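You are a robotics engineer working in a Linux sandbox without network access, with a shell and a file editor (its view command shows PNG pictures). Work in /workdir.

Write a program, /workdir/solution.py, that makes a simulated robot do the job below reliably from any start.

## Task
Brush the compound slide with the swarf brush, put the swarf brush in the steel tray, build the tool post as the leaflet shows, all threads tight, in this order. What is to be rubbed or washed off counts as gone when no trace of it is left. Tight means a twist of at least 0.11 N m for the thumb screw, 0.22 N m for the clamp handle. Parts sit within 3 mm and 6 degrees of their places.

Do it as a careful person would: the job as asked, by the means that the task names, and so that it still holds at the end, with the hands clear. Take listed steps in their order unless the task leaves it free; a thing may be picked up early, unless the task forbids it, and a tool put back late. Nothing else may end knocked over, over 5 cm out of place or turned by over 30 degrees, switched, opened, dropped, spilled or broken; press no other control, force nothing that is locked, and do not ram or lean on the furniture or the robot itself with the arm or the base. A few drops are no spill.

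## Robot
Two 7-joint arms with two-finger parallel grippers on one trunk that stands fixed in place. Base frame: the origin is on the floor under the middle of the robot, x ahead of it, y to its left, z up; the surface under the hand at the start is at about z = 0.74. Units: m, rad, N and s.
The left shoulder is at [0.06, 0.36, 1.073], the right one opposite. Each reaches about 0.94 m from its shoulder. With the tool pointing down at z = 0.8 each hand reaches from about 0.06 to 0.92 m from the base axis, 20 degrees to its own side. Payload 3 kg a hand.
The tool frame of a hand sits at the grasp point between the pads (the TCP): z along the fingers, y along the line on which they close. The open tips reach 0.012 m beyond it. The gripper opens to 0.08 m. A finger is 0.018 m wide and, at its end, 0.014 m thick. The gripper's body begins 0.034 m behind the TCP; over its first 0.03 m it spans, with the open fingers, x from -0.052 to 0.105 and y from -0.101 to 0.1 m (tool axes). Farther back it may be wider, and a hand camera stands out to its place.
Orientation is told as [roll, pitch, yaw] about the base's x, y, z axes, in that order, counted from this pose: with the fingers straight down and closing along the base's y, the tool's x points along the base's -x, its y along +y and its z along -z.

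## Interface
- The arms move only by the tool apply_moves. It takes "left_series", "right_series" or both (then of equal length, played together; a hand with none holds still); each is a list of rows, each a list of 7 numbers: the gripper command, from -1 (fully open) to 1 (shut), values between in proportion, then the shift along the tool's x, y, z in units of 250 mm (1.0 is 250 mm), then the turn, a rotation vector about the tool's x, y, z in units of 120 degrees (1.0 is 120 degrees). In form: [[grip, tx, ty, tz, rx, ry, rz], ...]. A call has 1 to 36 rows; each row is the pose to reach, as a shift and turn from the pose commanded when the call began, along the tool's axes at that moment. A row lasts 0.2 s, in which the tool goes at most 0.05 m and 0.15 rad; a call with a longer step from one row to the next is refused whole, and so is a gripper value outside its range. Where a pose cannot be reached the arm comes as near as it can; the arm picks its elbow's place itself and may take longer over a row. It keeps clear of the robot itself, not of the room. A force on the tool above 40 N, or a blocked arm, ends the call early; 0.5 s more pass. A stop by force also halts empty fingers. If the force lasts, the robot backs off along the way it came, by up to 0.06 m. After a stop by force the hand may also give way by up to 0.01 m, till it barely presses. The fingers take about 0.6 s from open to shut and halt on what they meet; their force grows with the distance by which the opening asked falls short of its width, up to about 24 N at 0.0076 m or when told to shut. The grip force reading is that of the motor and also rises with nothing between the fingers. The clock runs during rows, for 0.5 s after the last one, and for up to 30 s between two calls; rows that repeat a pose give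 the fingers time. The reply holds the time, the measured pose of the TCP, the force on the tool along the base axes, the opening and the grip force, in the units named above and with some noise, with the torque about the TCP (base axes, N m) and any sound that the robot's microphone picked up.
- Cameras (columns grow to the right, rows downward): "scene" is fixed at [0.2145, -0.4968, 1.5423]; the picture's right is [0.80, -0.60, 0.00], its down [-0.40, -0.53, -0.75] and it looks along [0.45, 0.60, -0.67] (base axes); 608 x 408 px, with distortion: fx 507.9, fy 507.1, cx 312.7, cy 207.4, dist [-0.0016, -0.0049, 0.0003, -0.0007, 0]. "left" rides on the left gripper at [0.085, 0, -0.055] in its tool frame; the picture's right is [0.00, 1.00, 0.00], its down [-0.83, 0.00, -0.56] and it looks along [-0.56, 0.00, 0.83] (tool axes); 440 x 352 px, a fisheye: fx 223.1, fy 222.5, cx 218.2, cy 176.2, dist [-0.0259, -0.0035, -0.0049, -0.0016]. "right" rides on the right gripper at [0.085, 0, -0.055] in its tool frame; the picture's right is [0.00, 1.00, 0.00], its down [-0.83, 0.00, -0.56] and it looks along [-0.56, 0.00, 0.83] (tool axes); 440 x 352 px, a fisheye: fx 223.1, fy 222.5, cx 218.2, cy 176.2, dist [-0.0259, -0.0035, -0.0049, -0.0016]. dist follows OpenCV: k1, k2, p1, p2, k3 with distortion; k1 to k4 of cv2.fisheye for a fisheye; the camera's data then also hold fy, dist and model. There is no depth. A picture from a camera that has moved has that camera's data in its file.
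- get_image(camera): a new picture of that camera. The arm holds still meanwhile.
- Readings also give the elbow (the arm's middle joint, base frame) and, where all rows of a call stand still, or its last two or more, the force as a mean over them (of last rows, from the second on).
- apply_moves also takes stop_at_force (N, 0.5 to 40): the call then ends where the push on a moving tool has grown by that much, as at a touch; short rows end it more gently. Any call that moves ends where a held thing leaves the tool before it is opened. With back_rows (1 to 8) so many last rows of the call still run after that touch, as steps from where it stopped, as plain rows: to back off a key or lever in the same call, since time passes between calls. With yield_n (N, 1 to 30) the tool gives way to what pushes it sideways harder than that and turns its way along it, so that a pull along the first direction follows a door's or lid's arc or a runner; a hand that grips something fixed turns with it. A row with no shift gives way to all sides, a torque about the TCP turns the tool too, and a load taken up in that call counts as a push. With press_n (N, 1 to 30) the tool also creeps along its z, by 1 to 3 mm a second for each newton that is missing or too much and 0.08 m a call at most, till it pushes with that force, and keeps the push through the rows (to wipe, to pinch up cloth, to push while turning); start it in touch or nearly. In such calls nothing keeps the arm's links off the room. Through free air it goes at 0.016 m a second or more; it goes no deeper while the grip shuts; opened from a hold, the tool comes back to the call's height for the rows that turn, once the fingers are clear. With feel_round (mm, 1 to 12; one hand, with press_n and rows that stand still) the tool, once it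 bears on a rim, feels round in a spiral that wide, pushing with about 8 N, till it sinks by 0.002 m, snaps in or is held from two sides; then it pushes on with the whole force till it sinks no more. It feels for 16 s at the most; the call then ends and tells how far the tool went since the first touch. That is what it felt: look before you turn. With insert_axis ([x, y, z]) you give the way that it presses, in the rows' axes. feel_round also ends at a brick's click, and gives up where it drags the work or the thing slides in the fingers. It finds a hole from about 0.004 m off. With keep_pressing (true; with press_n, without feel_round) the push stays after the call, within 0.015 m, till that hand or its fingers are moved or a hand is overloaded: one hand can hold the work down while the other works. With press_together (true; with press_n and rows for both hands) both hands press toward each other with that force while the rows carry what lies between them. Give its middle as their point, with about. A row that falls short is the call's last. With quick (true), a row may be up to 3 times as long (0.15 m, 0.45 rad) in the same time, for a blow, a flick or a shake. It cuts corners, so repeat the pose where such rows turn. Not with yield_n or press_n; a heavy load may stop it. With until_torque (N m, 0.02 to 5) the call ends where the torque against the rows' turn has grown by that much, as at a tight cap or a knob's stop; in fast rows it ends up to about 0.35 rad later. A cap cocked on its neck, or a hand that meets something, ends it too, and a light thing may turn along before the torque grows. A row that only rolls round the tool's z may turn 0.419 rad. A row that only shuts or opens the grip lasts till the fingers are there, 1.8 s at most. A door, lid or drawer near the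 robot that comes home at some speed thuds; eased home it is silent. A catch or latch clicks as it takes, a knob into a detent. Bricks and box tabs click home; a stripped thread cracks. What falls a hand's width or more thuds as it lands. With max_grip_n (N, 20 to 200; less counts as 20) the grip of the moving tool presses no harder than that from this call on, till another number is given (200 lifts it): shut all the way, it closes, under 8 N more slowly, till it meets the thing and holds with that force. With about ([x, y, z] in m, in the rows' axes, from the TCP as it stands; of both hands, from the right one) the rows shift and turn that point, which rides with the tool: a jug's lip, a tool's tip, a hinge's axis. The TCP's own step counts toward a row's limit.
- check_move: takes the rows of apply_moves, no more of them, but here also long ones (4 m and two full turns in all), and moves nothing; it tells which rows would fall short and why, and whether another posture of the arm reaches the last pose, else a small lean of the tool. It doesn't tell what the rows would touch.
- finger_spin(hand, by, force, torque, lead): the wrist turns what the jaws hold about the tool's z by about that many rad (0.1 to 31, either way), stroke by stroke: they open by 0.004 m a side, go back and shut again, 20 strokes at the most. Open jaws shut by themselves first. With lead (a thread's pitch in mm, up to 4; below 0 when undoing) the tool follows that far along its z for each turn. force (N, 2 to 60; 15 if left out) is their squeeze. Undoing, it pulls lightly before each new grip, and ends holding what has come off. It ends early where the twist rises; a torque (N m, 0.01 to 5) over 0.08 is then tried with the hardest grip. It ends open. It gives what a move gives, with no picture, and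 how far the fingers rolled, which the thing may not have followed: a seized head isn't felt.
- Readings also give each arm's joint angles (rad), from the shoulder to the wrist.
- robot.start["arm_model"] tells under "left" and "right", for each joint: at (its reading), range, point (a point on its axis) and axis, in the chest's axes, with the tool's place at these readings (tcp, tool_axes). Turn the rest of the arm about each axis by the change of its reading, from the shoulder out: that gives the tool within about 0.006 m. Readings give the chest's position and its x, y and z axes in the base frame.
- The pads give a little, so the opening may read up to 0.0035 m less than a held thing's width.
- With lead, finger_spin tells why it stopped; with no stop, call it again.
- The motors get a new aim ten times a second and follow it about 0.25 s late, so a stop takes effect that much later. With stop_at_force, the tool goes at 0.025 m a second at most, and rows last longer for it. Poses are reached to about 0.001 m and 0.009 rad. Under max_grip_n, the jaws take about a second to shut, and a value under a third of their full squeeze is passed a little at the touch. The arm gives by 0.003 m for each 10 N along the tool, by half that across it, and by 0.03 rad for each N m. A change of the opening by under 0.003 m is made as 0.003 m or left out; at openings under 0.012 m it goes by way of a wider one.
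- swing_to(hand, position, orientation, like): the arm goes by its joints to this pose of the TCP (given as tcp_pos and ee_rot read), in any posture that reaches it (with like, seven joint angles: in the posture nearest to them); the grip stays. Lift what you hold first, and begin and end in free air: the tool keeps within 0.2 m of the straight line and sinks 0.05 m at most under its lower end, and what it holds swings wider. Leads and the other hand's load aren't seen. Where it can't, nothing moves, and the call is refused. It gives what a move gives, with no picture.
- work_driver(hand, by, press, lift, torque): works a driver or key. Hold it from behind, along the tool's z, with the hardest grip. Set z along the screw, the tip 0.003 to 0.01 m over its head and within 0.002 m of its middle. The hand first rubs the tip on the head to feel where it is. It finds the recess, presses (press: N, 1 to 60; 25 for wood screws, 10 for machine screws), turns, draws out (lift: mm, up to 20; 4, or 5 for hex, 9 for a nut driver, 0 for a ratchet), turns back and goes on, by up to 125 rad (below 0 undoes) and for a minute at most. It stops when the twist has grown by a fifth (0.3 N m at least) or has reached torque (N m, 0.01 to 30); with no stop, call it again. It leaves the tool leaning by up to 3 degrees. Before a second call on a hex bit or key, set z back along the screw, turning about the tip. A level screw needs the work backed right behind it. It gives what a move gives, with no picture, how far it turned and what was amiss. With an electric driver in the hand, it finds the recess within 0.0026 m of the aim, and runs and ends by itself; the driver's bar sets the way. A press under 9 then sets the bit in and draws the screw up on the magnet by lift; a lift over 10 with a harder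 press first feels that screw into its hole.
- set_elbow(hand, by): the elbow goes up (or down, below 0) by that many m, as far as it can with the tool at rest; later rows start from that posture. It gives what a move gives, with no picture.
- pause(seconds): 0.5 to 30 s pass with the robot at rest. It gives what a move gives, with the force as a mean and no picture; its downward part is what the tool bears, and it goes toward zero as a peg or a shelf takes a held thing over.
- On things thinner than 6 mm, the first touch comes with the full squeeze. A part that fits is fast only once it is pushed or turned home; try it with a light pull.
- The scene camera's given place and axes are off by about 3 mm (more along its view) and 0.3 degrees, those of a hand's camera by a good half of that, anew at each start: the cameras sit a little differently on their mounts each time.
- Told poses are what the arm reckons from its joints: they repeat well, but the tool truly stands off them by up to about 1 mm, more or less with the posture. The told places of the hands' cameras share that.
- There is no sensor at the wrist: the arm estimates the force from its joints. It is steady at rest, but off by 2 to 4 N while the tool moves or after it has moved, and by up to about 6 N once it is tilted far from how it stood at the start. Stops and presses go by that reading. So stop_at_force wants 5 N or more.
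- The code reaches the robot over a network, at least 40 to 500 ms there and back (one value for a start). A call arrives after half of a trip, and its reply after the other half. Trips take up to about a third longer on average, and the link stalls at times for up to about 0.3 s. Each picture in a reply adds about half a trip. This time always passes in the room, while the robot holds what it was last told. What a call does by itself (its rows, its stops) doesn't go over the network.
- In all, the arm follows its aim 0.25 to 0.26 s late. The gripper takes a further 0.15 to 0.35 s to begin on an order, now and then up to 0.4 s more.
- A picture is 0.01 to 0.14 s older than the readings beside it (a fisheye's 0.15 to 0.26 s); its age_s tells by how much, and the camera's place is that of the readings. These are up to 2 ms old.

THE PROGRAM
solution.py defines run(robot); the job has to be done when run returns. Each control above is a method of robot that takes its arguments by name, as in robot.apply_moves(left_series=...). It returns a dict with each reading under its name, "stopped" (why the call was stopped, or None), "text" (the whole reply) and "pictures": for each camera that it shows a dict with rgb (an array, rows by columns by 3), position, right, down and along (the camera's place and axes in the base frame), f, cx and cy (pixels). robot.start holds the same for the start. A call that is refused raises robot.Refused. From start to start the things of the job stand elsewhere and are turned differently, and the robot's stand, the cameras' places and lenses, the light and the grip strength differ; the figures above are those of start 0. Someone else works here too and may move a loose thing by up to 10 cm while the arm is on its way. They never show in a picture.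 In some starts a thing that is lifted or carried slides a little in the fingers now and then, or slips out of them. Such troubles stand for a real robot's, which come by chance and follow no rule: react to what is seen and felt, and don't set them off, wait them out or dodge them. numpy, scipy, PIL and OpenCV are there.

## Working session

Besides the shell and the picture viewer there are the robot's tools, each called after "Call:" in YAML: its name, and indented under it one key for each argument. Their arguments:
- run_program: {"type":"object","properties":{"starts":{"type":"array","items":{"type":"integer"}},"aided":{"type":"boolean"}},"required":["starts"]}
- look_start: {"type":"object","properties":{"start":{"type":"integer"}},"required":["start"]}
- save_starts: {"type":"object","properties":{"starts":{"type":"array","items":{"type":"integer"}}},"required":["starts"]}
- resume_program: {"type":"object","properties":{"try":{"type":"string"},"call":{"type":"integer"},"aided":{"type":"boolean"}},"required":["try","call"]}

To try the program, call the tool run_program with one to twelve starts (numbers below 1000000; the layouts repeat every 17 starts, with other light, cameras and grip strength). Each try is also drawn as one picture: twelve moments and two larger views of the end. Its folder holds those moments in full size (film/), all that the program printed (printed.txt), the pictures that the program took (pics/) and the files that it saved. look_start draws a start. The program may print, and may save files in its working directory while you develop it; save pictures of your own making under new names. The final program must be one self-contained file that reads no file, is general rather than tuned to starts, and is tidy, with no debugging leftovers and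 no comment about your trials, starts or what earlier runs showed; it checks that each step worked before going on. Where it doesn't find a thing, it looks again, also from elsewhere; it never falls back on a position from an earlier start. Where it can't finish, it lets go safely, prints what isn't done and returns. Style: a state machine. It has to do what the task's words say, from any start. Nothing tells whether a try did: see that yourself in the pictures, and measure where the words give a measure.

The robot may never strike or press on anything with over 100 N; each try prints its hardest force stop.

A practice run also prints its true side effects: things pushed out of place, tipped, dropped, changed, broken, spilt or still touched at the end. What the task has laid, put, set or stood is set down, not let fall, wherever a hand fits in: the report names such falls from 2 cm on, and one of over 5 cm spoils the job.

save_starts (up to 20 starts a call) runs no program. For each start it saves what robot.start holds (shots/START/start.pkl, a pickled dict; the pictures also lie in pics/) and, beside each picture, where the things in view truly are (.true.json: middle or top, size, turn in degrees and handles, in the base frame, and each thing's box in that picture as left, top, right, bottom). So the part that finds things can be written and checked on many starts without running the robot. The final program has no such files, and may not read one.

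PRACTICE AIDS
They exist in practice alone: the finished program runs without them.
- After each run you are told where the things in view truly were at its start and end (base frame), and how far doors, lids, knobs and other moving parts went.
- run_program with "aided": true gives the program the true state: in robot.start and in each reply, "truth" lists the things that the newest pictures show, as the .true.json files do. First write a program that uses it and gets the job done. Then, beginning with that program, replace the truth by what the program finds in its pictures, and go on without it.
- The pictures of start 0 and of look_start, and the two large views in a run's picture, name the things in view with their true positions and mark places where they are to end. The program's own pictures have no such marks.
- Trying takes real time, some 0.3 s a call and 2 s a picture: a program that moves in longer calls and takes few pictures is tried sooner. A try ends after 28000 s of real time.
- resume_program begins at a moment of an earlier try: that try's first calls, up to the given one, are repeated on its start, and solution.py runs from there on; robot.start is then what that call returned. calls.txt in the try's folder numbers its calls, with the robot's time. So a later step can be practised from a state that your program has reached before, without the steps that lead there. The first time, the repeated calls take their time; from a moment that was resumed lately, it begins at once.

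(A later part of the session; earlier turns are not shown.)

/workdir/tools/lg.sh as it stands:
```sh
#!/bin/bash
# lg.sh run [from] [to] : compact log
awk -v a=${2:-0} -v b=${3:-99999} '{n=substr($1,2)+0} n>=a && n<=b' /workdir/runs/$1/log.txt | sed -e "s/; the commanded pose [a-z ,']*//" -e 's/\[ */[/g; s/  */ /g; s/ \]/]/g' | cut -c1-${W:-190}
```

Call:
run_program:
  starts: [43,50,51,52,53,54,55,56]
  aided: true

```text
start 43: the program ran to its end; ended at 2388 s after 901 calls; force stops 0; side effects: none; picture: runs/037_start43/film.png
truly, at the start (base frame, m): swarf brush middle [0.66, 0.2, 0.768], turned -90.0 degrees; compound slide middle [0.77, -0.026, 0.803], turned -90.0 degrees; post tray top [0.745, 0.337, 0.759], turned -90.0 degrees; index pin middle [0.843, -0.322, 0.765], turned 153.0 degrees; centre sleeve middle [0.875, -0.291, 0.776], turned 111.0 degrees; tool turret middle [0.775, 0.16, 0.776], turned -90.0 degrees; blue turning tool middle [0.783, 0.247, 0.768], turned -90.0 degrees; red turning tool middle [0.782, -0.185, 0.768], turned 90.0 degrees; thrust washer middle [0.66, -0.243, 0.764], turned -90.0 degrees; spacing collar middle [0.759, -0.357, 0.753], turned -125.0 degrees; thumb screw middle [0.573, 0.012, 0.747], turned 169.0 degrees; thumb screw middle [0.625, -0.155, 0.762], turned -156.0 degrees; thumb screw middle [0.679, -0.177, 0.762], turned -165.0 degrees; thumb screw middle [0.839, 0.143, 0.762], turned -56.0 degrees; clamp handle middle [0.8, -0.26, 0.781], turned 0.0 degrees
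truly, at the end (base frame, m): swarf brush middle [0.717, 0.336, 0.766], turned 0.0 degrees; compound slide middle [0.77, -0.027, 0.803], turned -90.0 degrees; post tray top [0.745, 0.336, 0.759], turned -90.0 degrees; tool turret middle [0.769, 0.035, 0.802], turned -90.0 degrees; blue turning tool middle [0.773, 0.057, 0.798], turned -90.0 degrees; red turning tool middle [0.767, 0.01, 0.798], turned 88.0 degrees; spacing collar middle [0.77, 0.034, 0.834], turned -23.0 degrees; thumb screw middle [0.747, 0.012, 0.825], turned 117.0 degrees; thumb screw middle [0.747, 0.057, 0.825], turned 169.0 degrees; thumb screw middle [0.792, 0.012, 0.825], turned -133.0 degrees; clamp handle middle [0.803, 0.039, 0.868], turned 10.0 degrees; steel tray middle [0.745, 0.336, 0.764], turned -90.0 degrees
truly, parts that move: green brush bristles turns from 0 (shut) to 50 (open) degrees: 0.6 at the start, -16.7 to 0.6 on the way, 0.5 at the end
The job is done.

start 50: the program ran to its end; ended at 2347 s after 906 calls; force stops 0; side effects: none; picture: runs/037_start50/film.png
truly, at the start (base frame, m): swarf brush middle [0.66, 0.3, 0.768], turned -90.0 degrees; compound slide middle [0.77, 0.074, 0.803], turned -90.0 degrees; post tray top [0.745, 0.437, 0.759], turned -90.0 degrees; centre sleeve middle [0.617, -0.049, 0.776], turned -61.0 degrees; tool turret middle [0.736, 0.268, 0.776], turned -93.0 degrees; blue turning tool middle [0.783, 0.347, 0.768], turned -90.0 degrees; red turning tool middle [0.782, -0.085, 0.768], turned 90.0 degrees; thrust washer middle [0.66, -0.143, 0.764], turned -90.0 degrees; spacing collar middle [0.684, -0.281, 0.747], turned -8.0 degrees; thumb screw middle [0.834, 0.249, 0.762], turned 94.0 degrees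; thumb screw middle [0.563, -0.065, 0.747], turned -45.0 degrees; thumb screw middle [0.706, -0.022, 0.762], turned -60.0 degrees; thumb screw middle [0.811, -0.209, 0.762], turned -137.0 degrees; clamp handle middle [0.8, -0.16, 0.781], turned 0.0 degrees; steel tray middle [0.745, 0.437, 0.764], turned -90.0 degrees; green brush bristles middle [0.66, 0.199, 0.769], turned to 0.6 degrees (shut 0.0, open 50.0)
truly, at the end (base frame, m): swarf brush middle [0.717, 0.436, 0.766], turned 0.0 degrees; compound slide middle [0.77, 0.074, 0.803], turned -90.0 degrees; post tray top [0.745, 0.437, 0.759], turned -90.0 degrees; tool turret middle [0.77, 0.135, 0.802], turned -91.0 degrees; blue turning tool middle [0.773, 0.158, 0.798], turned -91.0 degrees; red turning tool middle [0.767, 0.112, 0.798], turned 89.0 degrees; spacing collar middle [0.77, 0.134, 0.834], turned -38.0 degrees; thumb screw middle [0.747, 0.113, 0.825], turned 149.0 degrees; thumb screw middle [0.792, 0.112, 0.825], turned 42.0 degrees; thumb screw middle [0.748, 0.158, 0.825], turned 157.0 degrees; clamp handle middle [0.8, 0.15, 0.868], turned 27.0 degrees; steel tray middle [0.745, 0.437, 0.764], turned -90.0 degrees
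truly, parts that move: green brush bristles turns from 0 (shut) to 50 (open) degrees: 0.6 at the start, -18.3 to 0.6 on the way, 0.5 at the end
fit: the thumb screw is no longer where it was
The job is done.

start 51: the program ran to its end; ended at 2173 s after 868 calls; force stops 0; side effects: none; picture: runs/037_start51/film.png
truly, at the start (base frame, m): swarf brush middle [0.66, 0.3, 0.768], turned -90.0 degrees; compound slide middle [0.77, 0.074, 0.803], turned -90.0 degrees; post tray top [0.745, 0.437, 0.759], turned -90.0 degrees; index pin middle [0.626, -0.073, 0.765], turned -56.0 degrees; centre sleeve middle [0.771, -0.24, 0.776], turned 130.0 degrees; tool turret middle [0.853, 0.29, 0.776], turned -174.0 degrees; blue turning tool middle [0.783, 0.347, 0.768], turned -90.0 degrees; red turning tool middle [0.782, -0.085, 0.768], turned 90.0 degrees; thrust washer middle [0.66, -0.143, 0.764], turned -90.0 degrees; spacing collar middle [0.66, -0.232, 0.762], turned -120.0 degrees; thumb screw middle [0.871, -0.027, 0.762], turned -71.0 degrees; thumb screw middle [0.599, -0.172, 0.756], turned 123.0 degrees; thumb screw middle [0.628, 0.019, 0.762], turned 149.0 degrees; thumb screw middle [0.749, 0.269, 0.762], turned 117.0 degrees; clamp handle middle [0.8, -0.16, 0.781], turned 0.0 degrees; green brush bristles middle [0.66, 0.199, 0.769], turned to 0.6 degrees (shut 0.0, open 50.0)
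truly, at the end (base frame, m): swarf brush middle [0.716, 0.436, 0.766], turned 0.0 degrees; compound slide middle [0.769, 0.074, 0.803], turned -90.0 degrees; post tray top [0.745, 0.437, 0.759], turned -90.0 degrees; tool turret middle [0.769, 0.135, 0.802], turned 180.0 degrees; blue turning tool middle [0.772, 0.157, 0.798], turned -90.0 degrees; red turning tool middle [0.766, 0.111, 0.798], turned 90.0 degrees; spacing collar middle [0.77, 0.134, 0.834], turned -83.0 degrees; thumb screw middle [0.746, 0.112, 0.825], turned -164.0 degrees; thumb screw middle [0.791, 0.112, 0.825], turned 156.0 degrees; thumb screw middle [0.747, 0.157, 0.825], turned 120.0 degrees; clamp handle middle [0.802, 0.14, 0.868], turned 11.0 degrees; steel tray middle [0.745, 0.437, 0.764], turned -90.0 degrees
truly, parts that move: green brush bristles turns from 0 (shut) to 50 (open) degrees: 0.6 at the start, -17.7 to 0.6 on the way, 0.5 at the end
The job is done.

start 52: the program did not end by itself; ended at 1982 s after 849 calls; force stops 0; side effects: none; picture: runs/037_start52/film.png
truly, at the start (base frame, m): swarf brush middle [0.66, 0.3, 0.768], turned -90.0 degrees; compound slide middle [0.77, 0.074, 0.803], turned -90.0 degrees; post tray top [0.745, 0.437, 0.759], turned -90.0 degrees; index pin middle [0.836, -0.02, 0.765], turned -174.0 degrees; centre sleeve middle [0.723, -0.223, 0.776], turned -140.0 degrees; tool turret middle [0.776, 0.229, 0.776], turned -3.0 degrees; blue turning tool middle [0.783, 0.347, 0.768], turned -90.0 degrees; red turning tool middle [0.782, -0.085, 0.768], turned 90.0 degrees; thrust washer middle [0.66, -0.143, 0.764], turned -90.0 degrees; spacing collar middle [0.633, 0.066, 0.762], turned -155.0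 degrees; thumb screw middle [0.687, -0.037, 0.762], turned 168.0 degrees; thumb screw middle [0.599, 0.236, 0.756], turned 173.0 degrees; thumb screw middle [0.588, -0.055, 0.761], turned 149.0 degrees; thumb screw middle [0.65, -0.264, 0.761], turned 166.0 degrees; clamp handle middle [0.8, -0.16, 0.781], turned 0.0 degrees; green brush bristles middle [0.66, 0.199, 0.769], turned to 0.6 degrees (shut 0.0, open 50.0)
truly, at the end (base frame, m): swarf brush middle [0.718, 0.436, 0.766], turned 0.0 degrees; compound slide middle [0.77, 0.074, 0.803], turned -90.0 degrees; post tray top [0.745, 0.437, 0.759], turned -90.0 degrees; tool turret middle [0.77, 0.135, 0.802], turned -1.0 degrees; blue turning tool middle [0.773, 0.157, 0.798], turned -90.0 degrees; red turning tool middle [0.768, 0.112, 0.798], turned 91.0 degrees; thrust washer middle [0.77, 0.134, 0.825], turned -96.0 degrees; spacing collar middle [0.77, 0.134, 0.834], turned -134.0 degrees; thumb screw middle [0.748, 0.158, 0.825], turned 160.0 degrees; thumb screw middle [0.793, 0.157, 0.825], turned 63.0 degrees; thumb screw middle [0.793, 0.112, 0.825], turned 98.0 degrees; thumb screw middle [0.748, 0.113, 0.825], turned -134.0 degrees; clamp handle middle [0.801, -0.16, 0.778], turned 0.0 degrees; tool post board middle [0.745, 0.115, 0.755], turned -90.0 degrees; leaflet middle [1.019, 0.169, 0.873], turned -94.0 degrees; steel tray middle [0.745, 0.437, 0.764], turned -90.0 degrees
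truly, parts that move: green brush bristles turns from 0 (shut) to 50 (open) degrees: 0.6 at the start, -19 to 0.6 on the way, 0.5 at the end
fit: the left arm was held up: stopped in row 4 (left hand): the held thing left the tool; the commanded pose is now the measured one
fit: the thumb screw is no longer where it was

start 53: the program ran to its end; ended at 2335 s after 909 calls; force stops 0; side effects: none; picture: runs/037_start53/film.png
truly, at the start (base frame, m): swarf brush middle [0.66, 0.251, 0.768], turned -90.0 degrees; compound slide middle [0.77, 0.024, 0.803], turned -90.0 degrees; post tray top [0.745, 0.387, 0.759], turned -90.0 degrees; index pin middle [0.594, 0.005, 0.744], turned 93.0 degrees; centre sleeve middle [0.686, -0.04, 0.776], turned 49.0 degrees; tool turret middle [0.738, 0.215, 0.776], turned -154.0 degrees; blue turning tool middle [0.783, 0.297, 0.768], turned -90.0 degrees; red turning tool middle [0.782, -0.135, 0.768], turned 90.0 degrees; thrust washer middle [0.66, -0.193, 0.764], turned -90.0 degrees; spacing collar middle [0.611, -0.209, 0.762], turned 166.0 degrees; thumb screw middle [0.599, -0.158, 0.756], turned -152.0 degrees; thumb screw middle [0.711, -0.301, 0.756], turned -65.0 degrees; thumb screw middle [0.632, -0.249, 0.762], turned -136.0 degrees; thumb screw middle [0.721, -0.189, 0.762], turned 3.0 degrees; clamp handle middle [0.8, -0.21, 0.781], turned 0.0 degrees
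truly, at the end (base frame, m): swarf brush middle [0.717, 0.387, 0.766], turned 0.0 degrees; compound slide middle [0.77, 0.025, 0.803], turned -90.0 degrees; post tray top [0.745, 0.387, 0.759], turned -90.0 degrees; tool turret middle [0.771, 0.086, 0.802], turned 180.0 degrees; blue turning tool middle [0.774, 0.108, 0.798], turned -91.0 degrees; red turning tool middle [0.768, 0.063, 0.798], turned 90.0 degrees; spacing collar middle [0.77, 0.085, 0.834], turned 1.0 degrees; thumb screw middle [0.748, 0.064, 0.825], turned -146.0 degrees; thumb screw middle [0.793, 0.108, 0.825], turned -151.0 degrees; thumb screw middle [0.748, 0.109, 0.825], turned 89.0 degrees; thumb screw middle [0.793, 0.063, 0.825], turned -152.0 degrees; clamp handle middle [0.8, 0.099, 0.868], turned 24.0 degrees; steel tray middle [0.745, 0.387, 0.764], turned -90.0 degrees
truly, parts that move: green brush bristles turns from 0 (shut) to 50 (open) degrees: 0.6 at the start, -17.1 to 0.6 on the way, 0.5 at the end
fit: the right arm was held up: stopped in row 6 (right hand): the held thing left the tool; the commanded pose is now the measured one
The job is done.

start 54: the program ran to its end; ended at 2562 s after 970 calls; force stops 0; side effects: none; picture: runs/037_start54/film.png
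truly, at the start (base frame, m): swarf brush middle [0.66, 0.151, 0.768], turned -90.0 degrees; compound slide middle [0.77, -0.076, 0.803], turned -90.0 degrees; post tray top [0.745, 0.287, 0.759], turned -90.0 degrees; index pin middle [0.622, -0.191, 0.765], turned -44.0 degrees; centre sleeve middle [0.756, -0.368, 0.776], turned -51.0 degrees; tool turret middle [0.736, 0.08, 0.776], turned -175.0 degrees; blue turning tool middle [0.783, 0.197, 0.768], turned -90.0 degrees; red turning tool middle [0.782, -0.235, 0.768], turned 90.0 degrees; thrust washer middle [0.66, -0.293, 0.764], turned -90.0 degrees; spacing collar middle [0.856, -0.084, 0.762], turned -163.0 degrees; thumb screw middle [0.876, -0.22, 0.762], turned -24.0 degrees; thumb screw middle [0.864, -0.142, 0.762], turned -77.0 degrees; thumb screw middle [0.663, 0.011, 0.762], turned -49.0 degrees; thumb screw middle [0.624, -0.047, 0.762], turned -21.0 degrees; clamp handle middle [0.8, -0.31, 0.781], turned 0.0 degrees; steel tray middle [0.745, 0.287, 0.764], turned -90.0 degrees
truly, at the end (base frame, m): swarf brush middle [0.717, 0.287, 0.766], turned 1.0 degrees; compound slide middle [0.77, -0.075, 0.803], turned -90.0 degrees; post tray top [0.745, 0.287, 0.759], turned -90.0 degrees; centre sleeve middle [0.771, -0.015, 0.802], turned -26.0 degrees; tool turret middle [0.771, -0.015, 0.802], turned 90.0 degrees; blue turning tool middle [0.774, 0.008, 0.798], turned -90.0 degrees; red turning tool middle [0.768, -0.037, 0.798], turned 90.0 degrees; thrust washer middle [0.77, -0.015, 0.825], turned -50.0 degrees; spacing collar middle [0.77, -0.014, 0.834], turned -158.0 degrees; thumb screw middle [0.748, -0.037, 0.825], turned -117.0 degrees; thumb screw middle [0.793, 0.008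, 0.825], turned -166.0 degrees; thumb screw middle [0.793, -0.037, 0.825], turned -7.0 degrees; thumb screw middle [0.748, 0.008, 0.825], turned 64.0 degrees; clamp handle middle [0.773, 0.018, 0.868], turned 85.0 degrees
truly, parts that move: green brush bristles turns from 0 (shut) to 50 (open) degrees: 0.6 at the start, -17.5 to 0.6 on the way, 0.5 at the end
fit: the red tool does not go into its slot
fit: the thumb screw is no longer where it was
The job is done.

start 55: the program ran to its end; ended at 3100 s after 1275 calls; force stops 0; side effects: post screw on the floor; picture: runs/037_start55/film.png
truly, at the start (base frame, m): swarf brush middle [0.66, 0.3, 0.768], turned -90.0 degrees; compound slide middle [0.77, 0.074, 0.803], turned -90.0 degrees; post tray top [0.745, 0.437, 0.759], turned -90.0 degrees; index pin middle [0.607, -0.069, 0.765], turned -82.0 degrees; centre sleeve middle [0.762, -0.231, 0.776], turned 25.0 degrees; tool turret middle [0.828, 0.268, 0.776], turned 60.0 degrees; blue turning tool middle [0.783, 0.347, 0.768], turned -90.0 degrees; red turning tool middle [0.782, -0.085, 0.768], turned 90.0 degrees; thrust washer middle [0.66, -0.143, 0.764], turned -90.0 degrees; spacing collar middle [0.876, -0.15, 0.762], turned -64.0 degrees; thumb screw middle [0.611, -0.167, 0.761], turned 165.0 degrees; thumb screw middle [0.6, -0.103, 0.756], turned -169.0 degrees; thumb screw middle [0.715, 0.255, 0.762], turned -90.0 degrees; thumb screw middle [0.59, 0.12, 0.747], turned 147.0 degrees; clamp handle middle [0.8, -0.16, 0.781], turned 0.0 degrees; green brush bristles middle [0.66, 0.199, 0.769], turned to 0.6 degrees (shut 0.0, open 50.0)
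truly, at the end (base frame, m): swarf brush middle [0.774, 0.437, 0.766], turned 180.0 degrees; compound slide middle [0.77, 0.074, 0.803], turned -90.0 degrees; post tray top [0.745, 0.437, 0.759], turned -90.0 degrees; centre sleeve middle [0.771, 0.135, 0.802], turned 154.0 degrees; tool turret middle [0.771, 0.135, 0.802], turned 90.0 degrees; blue turning tool middle [0.774, 0.158, 0.798], turned -89.0 degrees; red turning tool middle [0.768, 0.112, 0.798], turned 91.0 degrees; thrust washer middle [0.66, -0.143, 0.764], turned -90.0 degrees; spacing collar middle [0.876, -0.15, 0.762], turned -64.0 degrees; thumb screw middle [0.794, 0.113, 0.825], turned 105.0 degrees; thumb screw middle [0.748, 0.158, 0.825], turned 77.0 degrees; thumb screw middle [0.793, 0.158, 0.825], turned 172.0 degrees; clamp handle middle [0.801, -0.16, 0.778], turned 0.0 degrees; green brush bristles middle [0.673, 0.437, 0.766], turned to 0.5 degrees (shut 0.0, open 50.0); steel tray middle [0.745, 0.437, 0.764], turned -90.0 degrees
truly, parts that move: green brush bristles turns from 0 (shut) to 50 (open) degrees: 0.6 at the start, -18.1 to 0.6 on the way, 0.5 at the end
secure: the left arm was held up: stopped in row 7 (left hand): the held thing left the tool; the commanded pose is now the measured one
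fit: the left arm was held up: stopped in row 6 (left hand): the held thing left the tool; the commanded pose is now the measured one
fit: the thumb screw is no longer where it was
secure: the thumb screw is no longer where it was
secure: the thumb screw is no longer where it was
fit: the thumb screw is no longer where it was
fit: the thumb screw is no longer where it was
fit: the thumb screw is no longer where it was
fit: the left arm was held up: stopped in row 6 (left hand): the held thing left the tool; the commanded pose is now the measured one
fit: no thumb screw is found
fit: no thumb screw is found
fit: the thumb screw is no longer where it was
fit: the thumb screw is no longer where it was
fit: the thumb screw is no longer where it was
fit: the thumb screw is no longer where it was
fit: the thumb screw is no longer where it was
fit: the thumb screw is no longer where it was
fit: the fingers do not get round the thing
fit: the thumb screw is no longer where it was
Not done: fit the thumb screw; screw in the thumb screw; tighten the thumb screw; align the tool turret; fit the thrust washer; fit the spacing collar; fit the clamp handle; screw down the clamp handle; pull tight the clamp handle; inspect the tool post

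start 56: the program ran to its end; ended at 2548 s after 1043 calls; force stops 0; side effects: none; picture: runs/037_start56/film.png
truly, at the start (base frame, m): swarf brush middle [0.66, 0.301, 0.768], turned -90.0 degrees; compound slide middle [0.77, 0.074, 0.803], turned -90.0 degrees; post tray top [0.745, 0.437, 0.759], turned -90.0 degrees; centre sleeve middle [0.874, 0.077, 0.776], turned -130.0 degrees; tool turret middle [0.851, 0.245, 0.776], turned -26.0 degrees; blue turning tool middle [0.783, 0.347, 0.768], turned -90.0 degrees; red turning tool middle [0.782, -0.085, 0.768], turned 90.0 degrees; thrust washer middle [0.66, -0.143, 0.764], turned -90.0 degrees; spacing collar middle [0.708, 0.011, 0.762], turned 6.0 degrees; thumb screw middle [0.597, 0.018, 0.755], turned 175.0 degrees; thumb screw middle [0.589, -0.182, 0.747], turned -146.0 degrees; thumb screw middle [0.717, -0.114, 0.762], turned -142.0 degrees; thumb screw middle [0.857, -0.302, 0.747], turned 58.0 degrees; clamp handle middle [0.8, -0.16, 0.781], turned 0.0 degrees; green brush bristles middle [0.66, 0.199, 0.769], turned to 0.6 degrees (shut 0.0, open 50.0); steel tray middle [0.745, 0.437, 0.764], turned -90.0 degrees
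truly, at the end (base frame, m): swarf brush middle [0.715, 0.437, 0.766], turned 0.0 degrees; compound slide middle [0.771, 0.074, 0.803], turned -90.0 degrees; post tray top [0.745, 0.437, 0.759], turned -90.0 degrees; centre sleeve middle [0.771, 0.135, 0.802], turned -135.0 degrees; tool turret middle [0.772, 0.135, 0.802], turned -7.0 degrees; blue turning tool middle [0.777, 0.157, 0.798], turned -97.0 degrees; red turning tool middle [0.767, 0.112, 0.798], turned 79.0 degrees; thrust washer middle [0.66, -0.143, 0.764], turned -90.0 degrees; spacing collar middle [0.708, 0.011, 0.762], turned 6.0 degrees; thumb screw middle [0.73, 0.14, 0.776], turned -153.0 degrees; thumb screw middle [0.752, 0.16, 0.825], turned 125.0 degrees; thumb screw middle [0.791, 0.11, 0.825], turned -112.0 degrees; thumb screw middle [0.797, 0.155, 0.825], turned -109.0 degrees; clamp handle middle [0.802, -0.16, 0.778], turned 0.0 degrees; steel tray middle [0.745, 0.437, 0.764], turned -90.0 degrees
truly, parts that move: green brush bristles turns from 0 (shut) to 50 (open) degrees: 0.6 at the start, -17.8 to 0.6 on the way, 0.5 at the end
fit: the left arm was held up: stopped in row 9 (left hand): the held thing left the tool; the commanded pose is now the measured one
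secure: no way is found to take the thumb screw
secure: no way is found to take the thumb screw
fit: no way is found to take the thumb screw
fit: no way is found to take the thumb screw
fit: no way is found to take the thumb screw
fit: no way is found to take the thumb screw
fit: no way is found to take the thumb screw
fit: no way is found to take the thumb screw
fit: no way is found to take the thumb screw
fit: no way is found to take the thumb screw
fit: no way is found to take the thumb screw
fit: no way is found to take the thumb screw
fit: no way is found to take the thumb screw
fit: no way is found to take the thumb screw
Not done: fit the thumb screw; screw in the thumb screw; tighten the thumb screw; align the tool turret; fit the thrust washer; fit the spacing collar; fit the clamp handle; screw down the clamp handle; pull tight the clamp handle; inspect the tool post
```

```bash
cd /workdir; for s in 43 50 51 52 53 54; do echo -n "== $s: "; grep "REL" runs/037_start$s/log.txt | grep -v "fit past" | awk '{printf "%s%s=%d ", substr($5,1,1),$4,$7}'; grep "lever" runs/037_start$s/log.txt | awk '{printf "[%s %s tw %s] ",$4,$5,$7}'; tail -1 runs/037_start$s/log.txt | cut -c1-60; done; tail -5 runs/037_start52/log.txt | cut -c1-200; cat runs/037_start52/printed.txt | tail -5; tail -3 runs/037_start52/calls.txt; ls runs/037_start52 | grep -v "^v0\|^state"; dmesg 2>/dev/null | tail -5; df -h /workdir | tail -1; free -m
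```

```text
== 43: s0=21 s1=19 s2=21 s3=18 t0=29 t1=32 t2=29 t3=28 r6=24 c6=50 [True 33.34 tw 0.7] [900 2388s] END real 4046s
== 50: s0=22 s1=22 s2=26 s3=23 t0=34 t1=34 t2=35 t3=35 r6=24 c6=48 [False 29.27 tw 0.04] [906 2346s] END real 3586s
== 51: s0=21 s1=21 s2=22 s3=21 t0=34 t1=33 t2=35 t3=34 r6=23 c6=49 [True 30.07 tw 0.72] [868 2173s] END real 3589s
== 52: s0=19 s1=20 s2=20 s3=21 t0=31 t1=31 t2=32 t3=30 [849 1981s] ==== FIT clamp handle real 3121s
== 53: s0=32 s1=32 s2=34 s3=32 t0=42 t1=47 t2=46 t3=40 r6=25 c6=50 [True 29.86 tw 0.74] [909 2335s] END real 3708s
== 54: s0=32 s1=32 s2=33 s3=27 t0=43 t1=42 t2=42 t3=41 r6=25 c6=49 [False 23.26 tw -0.01] [False 8.76 tw 0.07] [970 2562s] END real 4100s
[845 1976s] hold spacing collar points 43 kept 0.49 slid 0.55 [0.23 0.24 2.83]  opening 23.0
[845 1976s]      truth spacing collar err [-0.9  0.6  0.5] tilt 0/1 yaw -0/-134.0 z 0.834 
[849 1981s] seat spacing collar 0.7 0.26 [-0.03  0.14 -0.07 -0.05  0.1  -0.  ]
[849 1981s]      truth spacing collar err [-0.1  0.4 -0.1] tilt 0/0 yaw 89/-134.0 z 0.834 
[849 1981s] ==== FIT clamp handle real 3121s
fit: the left arm was held up: stopped in row 4 (left hand): the held thing left the tool; the commanded pose is now the measured one
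fit: the thumb screw is no longer where it was
847 1979.2 s apply_moves
848 1981.3 s apply_moves
849 1981.4 s get_image
calls.txt
film
film.png
log.txt
pics
printed.txt
solution.py
sw.png
views.pkl
/dev/vda        252G   17G   65G  21% /
               total        used        free      shared  buff/cache   available
Mem:            3984         361        2882          13         978        3623
Swap:              0           0           0
```

```bash
cd /workdir; W=175 tools/lg.sh 037_start55 0 900 | grep "SETBACK\|==== [SF]\|pick thumb\|drop \|grip thumb.*for\|hold thumb\|found" | grep -v "RECOVER\|SURVEY" | sed 's/thumb screw/scr/; s/the left arm was held up: stopped//' | head -90
```

```text
[31 61s] found 15 missing []
[31 61s] ==== SECURE real 138s
[31 61s] pick scr right cost 2.13 at pick 0.63 flaw 0.15 arrival 1.33 tilt 21.39 grasp [5.91 0. 4.62] [-0.79 0. -0.62] 18.0 31.1
[38 100s] pick scr right cost 1.75 at pick 0.23 flaw 0.15 arrival 1.33 tilt 19.47 grasp [5.91 0. 4.62] [-0.79 0. -0.62] 18.0 31.1
[43 110s] grip scr 17.0 for 18.0 [-0.2 0.2 -0.2]
[44 112s] drop goal 1.48 [659.86 135.46 791.04] tilt 51.97 run 0 lift 0
[46 116s] hold scr points 16 kept 0.46 slid 0.68 [-4.49 4.23 0.34] SLID opening 17.0
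[46 116s] drop goal 1.32 [659.86 135.46 791.04] tilt 51.62 run 0 lift 0
[48 119s] hold scr points 16 kept 0.48 slid 0.7 [-4.27 4.1 0.38] SLID opening 17.0
[51 128s] hold scr points 16 kept 0.39 slid 0.72 [-4.15 4.05 0.43] SLID opening 17.0
[53 131s] ==== SECURE real 207s
[53 131s] pick scr left cost 1.19 at pick 0.03 flaw 0.15 arrival 1.0 tilt 7.29 grasp [-5.3 0. 5.3] [0.71 0. -0.71] 18.0 31.1
[61 151s] pick scr left cost 1.02 at pick 0.27 flaw 0.05 arrival 0.67 tilt 12.05 grasp [-3.31 0. 4.39] [0.6 0. -0.8] 18.0 31.1
[66 161s] grip scr 17.0 for 18.0 [-1.2 -0.4 -0.9]
[67 163s] SETBACK  in row 7 (left hand): the held thing left the tool
[101 230s] found 15 missing []
[116 275s] drop goal 0.75 [688.46 71.85 822.15] tilt 25.01 run 0 lift 0
[123 295s] drop goal 0.34 [690.42 52.39 822.12] tilt 22.53 run 0 lift 0
[130 318s] drop goal 0.34 [690.59 52.01 822.1] tilt 22.58 run 0 lift 0
[137 342s] ==== STOW real 449s
[137 342s] drop goal 0.3 [744.11 436.72 766.01] tilt 7.12 run 0 lift 0
[145 360s] ==== FIT index pin real 474s
[158 386s] drop stop 6.64 [660.18 -40.52 765.37] tilt 0.06 run 0 lift 0
[162 396s] drop goal 2.31 [789.11 116.75 778.95] tilt 0.08 run 0 lift 0
[176 422s] ==== FIT centre sleeve real 544s
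[190 453s] drop goal 1.06 [769.87 135.24 801.47] tilt 30.01 run 0 lift 0
[200 478s] ==== FIT tool turret real 612s
[217 514s] SETBACK  in row 6 (left hand): the held thing left the tool
[251 578s] found 15 missing []
[251 578s] ==== FIT tool turret real 701s
[266 616s] drop goal 0.06 [769.85 135.01 801.97] tilt 0.07 run 0 lift 0
[276 642s] ==== FIT red tool real 778s
[290 671s] drop goal 1.15 [769.94 111.89 797.95] tilt 11.99 run 0 lift 0
[300 691s] ==== FIT blue tool real 840s
[314 720s] drop goal 0.32 [770.67 156.53 798.] tilt 0.07 run 0 lift 0
[331 752s] ==== FIT scr real 910s
[331 752s] pick scr left cost 3.77 at pick 1.27 flaw 0.7 arrival 1.77 tilt 21.14 grasp [-7.79 0. 4.5] [0.87 0. -0.5] 18.0 31.1
[338 764s] pick scr left cost 3.75 at pick 1.27 flaw 0.7 arrival 1.77 tilt 21.14 grasp [-7.79 0. 4.5] [0.87 0. -0.5] 18.0 31.1
[343 774s] grip scr 16.7 for 18.0 [-0.4 -2.8 -1.1]
[344 776s] drop goal 2.08 [747.49 156.79 844.7] tilt 59.93 run 0 lift 0
[346 782s] hold scr points 57 kept 0.42 slid 0.43 [0.1 -0.3 1.18] opening 16.7
[349 791s] hold scr points 45 kept 0.4 slid 0.41 [0.17 -0.32 -1.94] opening 16.7
[355 800s] ==== SCREW_IN scr real 964s
[421 992s] ==== FIT scr real 1304s
[421 992s] pick scr left cost 2.51 at pick 2.5 flaw 0.0 arrival 0.0 tilt 0.01 grasp [-0. 0. 3.] [0. 0. -1.] 18.0 23.3
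[428 1003s] pick scr left cost 2.5 at pick 2.5 flaw 0.0 arrival 0.0 tilt 0.01 grasp [-0. 0. 3.] [0. 0. -1.] 18.0 23.3
[433 1013s] grip scr 17.0 for 18.0 [-0.5 2. -0.1]
[434 1015s] drop goal 0.06 [791.16 110.85 844.64] tilt 0.06 run 0 lift 0
[436 1019s] hold scr points 56 kept 0.33 slid 0.33 [0.35 -0.26 -0.73] opening 17.3
[439 1028s] hold scr points 40 kept 0.32 slid 0.38 [-0.15 -0.5 2.23] opening 17.3
[443 1034s] ==== SCREW_IN scr real 1359s
[492 1149s] ==== FIT scr real 1595s
[492 1149s] pick scr left cost 12.18 at pick 0.74 flaw 4.25 arrival inf tilt 29.83 grasp [-18.25 1.05 0.] [1. -0.09 -0.] 12.0 25.1
[499 1166s] pick scr left cost 12.16 at pick 0.74 flaw 4.25 arrival inf tilt 29.83 grasp [-18.25 1.05 0.] [1. -0.09 -0.] 12.0 25.1
[504 1176s] grip scr 10.9 for 12.0 [1.9 0. 0.5]
[505 1178s] drop stop 7.16 [736.65 243.23 764.73] tilt 11.04 run 0 lift 0
[507 1183s] hold scr points 40 kept 0.51 slid 0.55 [0.25 -0.8 0.87] opening 10.9
[511 1192s] pick scr left cost 2.56 at pick 0.41 flaw 0.17 arrival 1.77 tilt 20.17 grasp [6.5 0. 3.75] [-0.87 0. -0.5] 18.0 31.1
[518 1205s] pick scr left cost 2.46 at pick 0.45 flaw 0.17 arrival 1.77 tilt 20.2 grasp [6.5 0. 3.75] [-0.87 0. -0.5] 18.0 31.1
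[523 1215s] grip scr 17.0 for 18.0 [-0.9 0. 0.5]
[524 1217s] drop goal 1.93 [795.25 155.17 844.68] tilt 59.95 run 0 lift 0
[526 1223s] hold scr points 27 kept 0.51 slid 0.29 [-0.24 -0.04 0.91] opening 17.0
[529 1231s] hold scr points 28 kept 0.54 slid 0.61 [0.14 -0.04 -0.15] opening 17.0
[533 1237s] ==== SCREW_IN scr real 1696s
[576 1393s] ==== FIT scr real 2064s
[576 1393s] pick scr left cost 0.05 at pick 0.01 flaw 0.0 arrival 0.01 tilt 5.01 grasp [0.26 0. 2.99] [-0.09 0. -1.] 18.0 31.1
[585 1408s] SETBACK the scr is no longer where it was
[620 1479s] found 15 missing []
[620 1479s] ==== SECURE scr real 2146s
[620 1479s] pick scr left cost 76.79 at pick 19.4 flaw 7.3 arrival inf tilt 22.91 grasp [9.2 -1.55 -16.29] [0.26 0.97 -0.04] 44.0 64.3
[629 1528s] SETBACK the scr is no longer where it was
[665 1598s] found 15 missing []
[665 1598s] ==== SECURE scr real 2258s
[665 1598s] pick scr right cost 30.01 at pick 17.57 flaw 5.28 arrival inf tilt 38.34 grasp [-17.73 -7.02 0.] [1. 0.09 -0.] 12.0 33.6
[672 1630s] SETBACK the scr is no longer where it was
[706 1697s] found 15 missing []
[706 1697s] ==== SECURE scr real 2352s
[706 1697s] ==== FIT scr real 2352s
[706 1697s] pick scr right cost 18.16 at pick 5.97 flaw 5.2 arrival inf tilt 52.71 grasp [-17.73 -7.02 0.] [1. 0.09 -0.] 12.0 24.8
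[717 1742s] SETBACK the scr is no longer where it was
[751 1810s] found 15 missing []
[751 1810s] ==== FIT scr real 2450s
[751 1810s] pick scr left cost 16.91 at pick 5.02 flaw 4.56 arrival inf tilt 32.46 grasp [-18.3 -3. 0.] [1. 0. -0.] 12.0 24.8
[758 1839s] SETBACK the scr is no longer where it was
[795 1913s] found 15 missing []
[795 1913s] ==== FIT scr real 2540s
[795 1913s] pick scr right cost 16.06 at pick 3.84 flaw 4.77 arrival inf tilt 42.24 grasp [-18.52 -1.94 0.] [1. -0.09 -0.] 12.0 26.1
[802 1944s] SETBACK the scr is no longer where it was
[838 2016s] found 15 missing []
[838 2016s] ==== FIT scr real 2635s
```

```bash
cd /workdir; ls; wc -l src/*; ls tools; ls -d tries/* 2>/dev/null | tail -20
```

```text
data
pics
runs
shots
solution.py
src
start0
tools
view
   237 src/a_geometry.py
   138 src/b_things.py
   150 src/c_camera.py
    91 src/d_fit.py
    34 src/e_hand.py
   286 src/f_find.py
   244 src/g_arm.py
   279 src/h_plan.py
   137 src/i_bench.py
   170 src/j_eyes.py
   359 src/k_work.py
   339 src/l_job.py
  2464 total
__pycache__
build.py
cam.py
cat.py
dev.py
ed.py
ex.py
holds.py
hooks.py
lg.sh
lint.py
mc.py
meas.py
mv.py
plan.py
show.py
sw.py
track.py
truth.py
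turns.py
walk.py
x_tight.py
```

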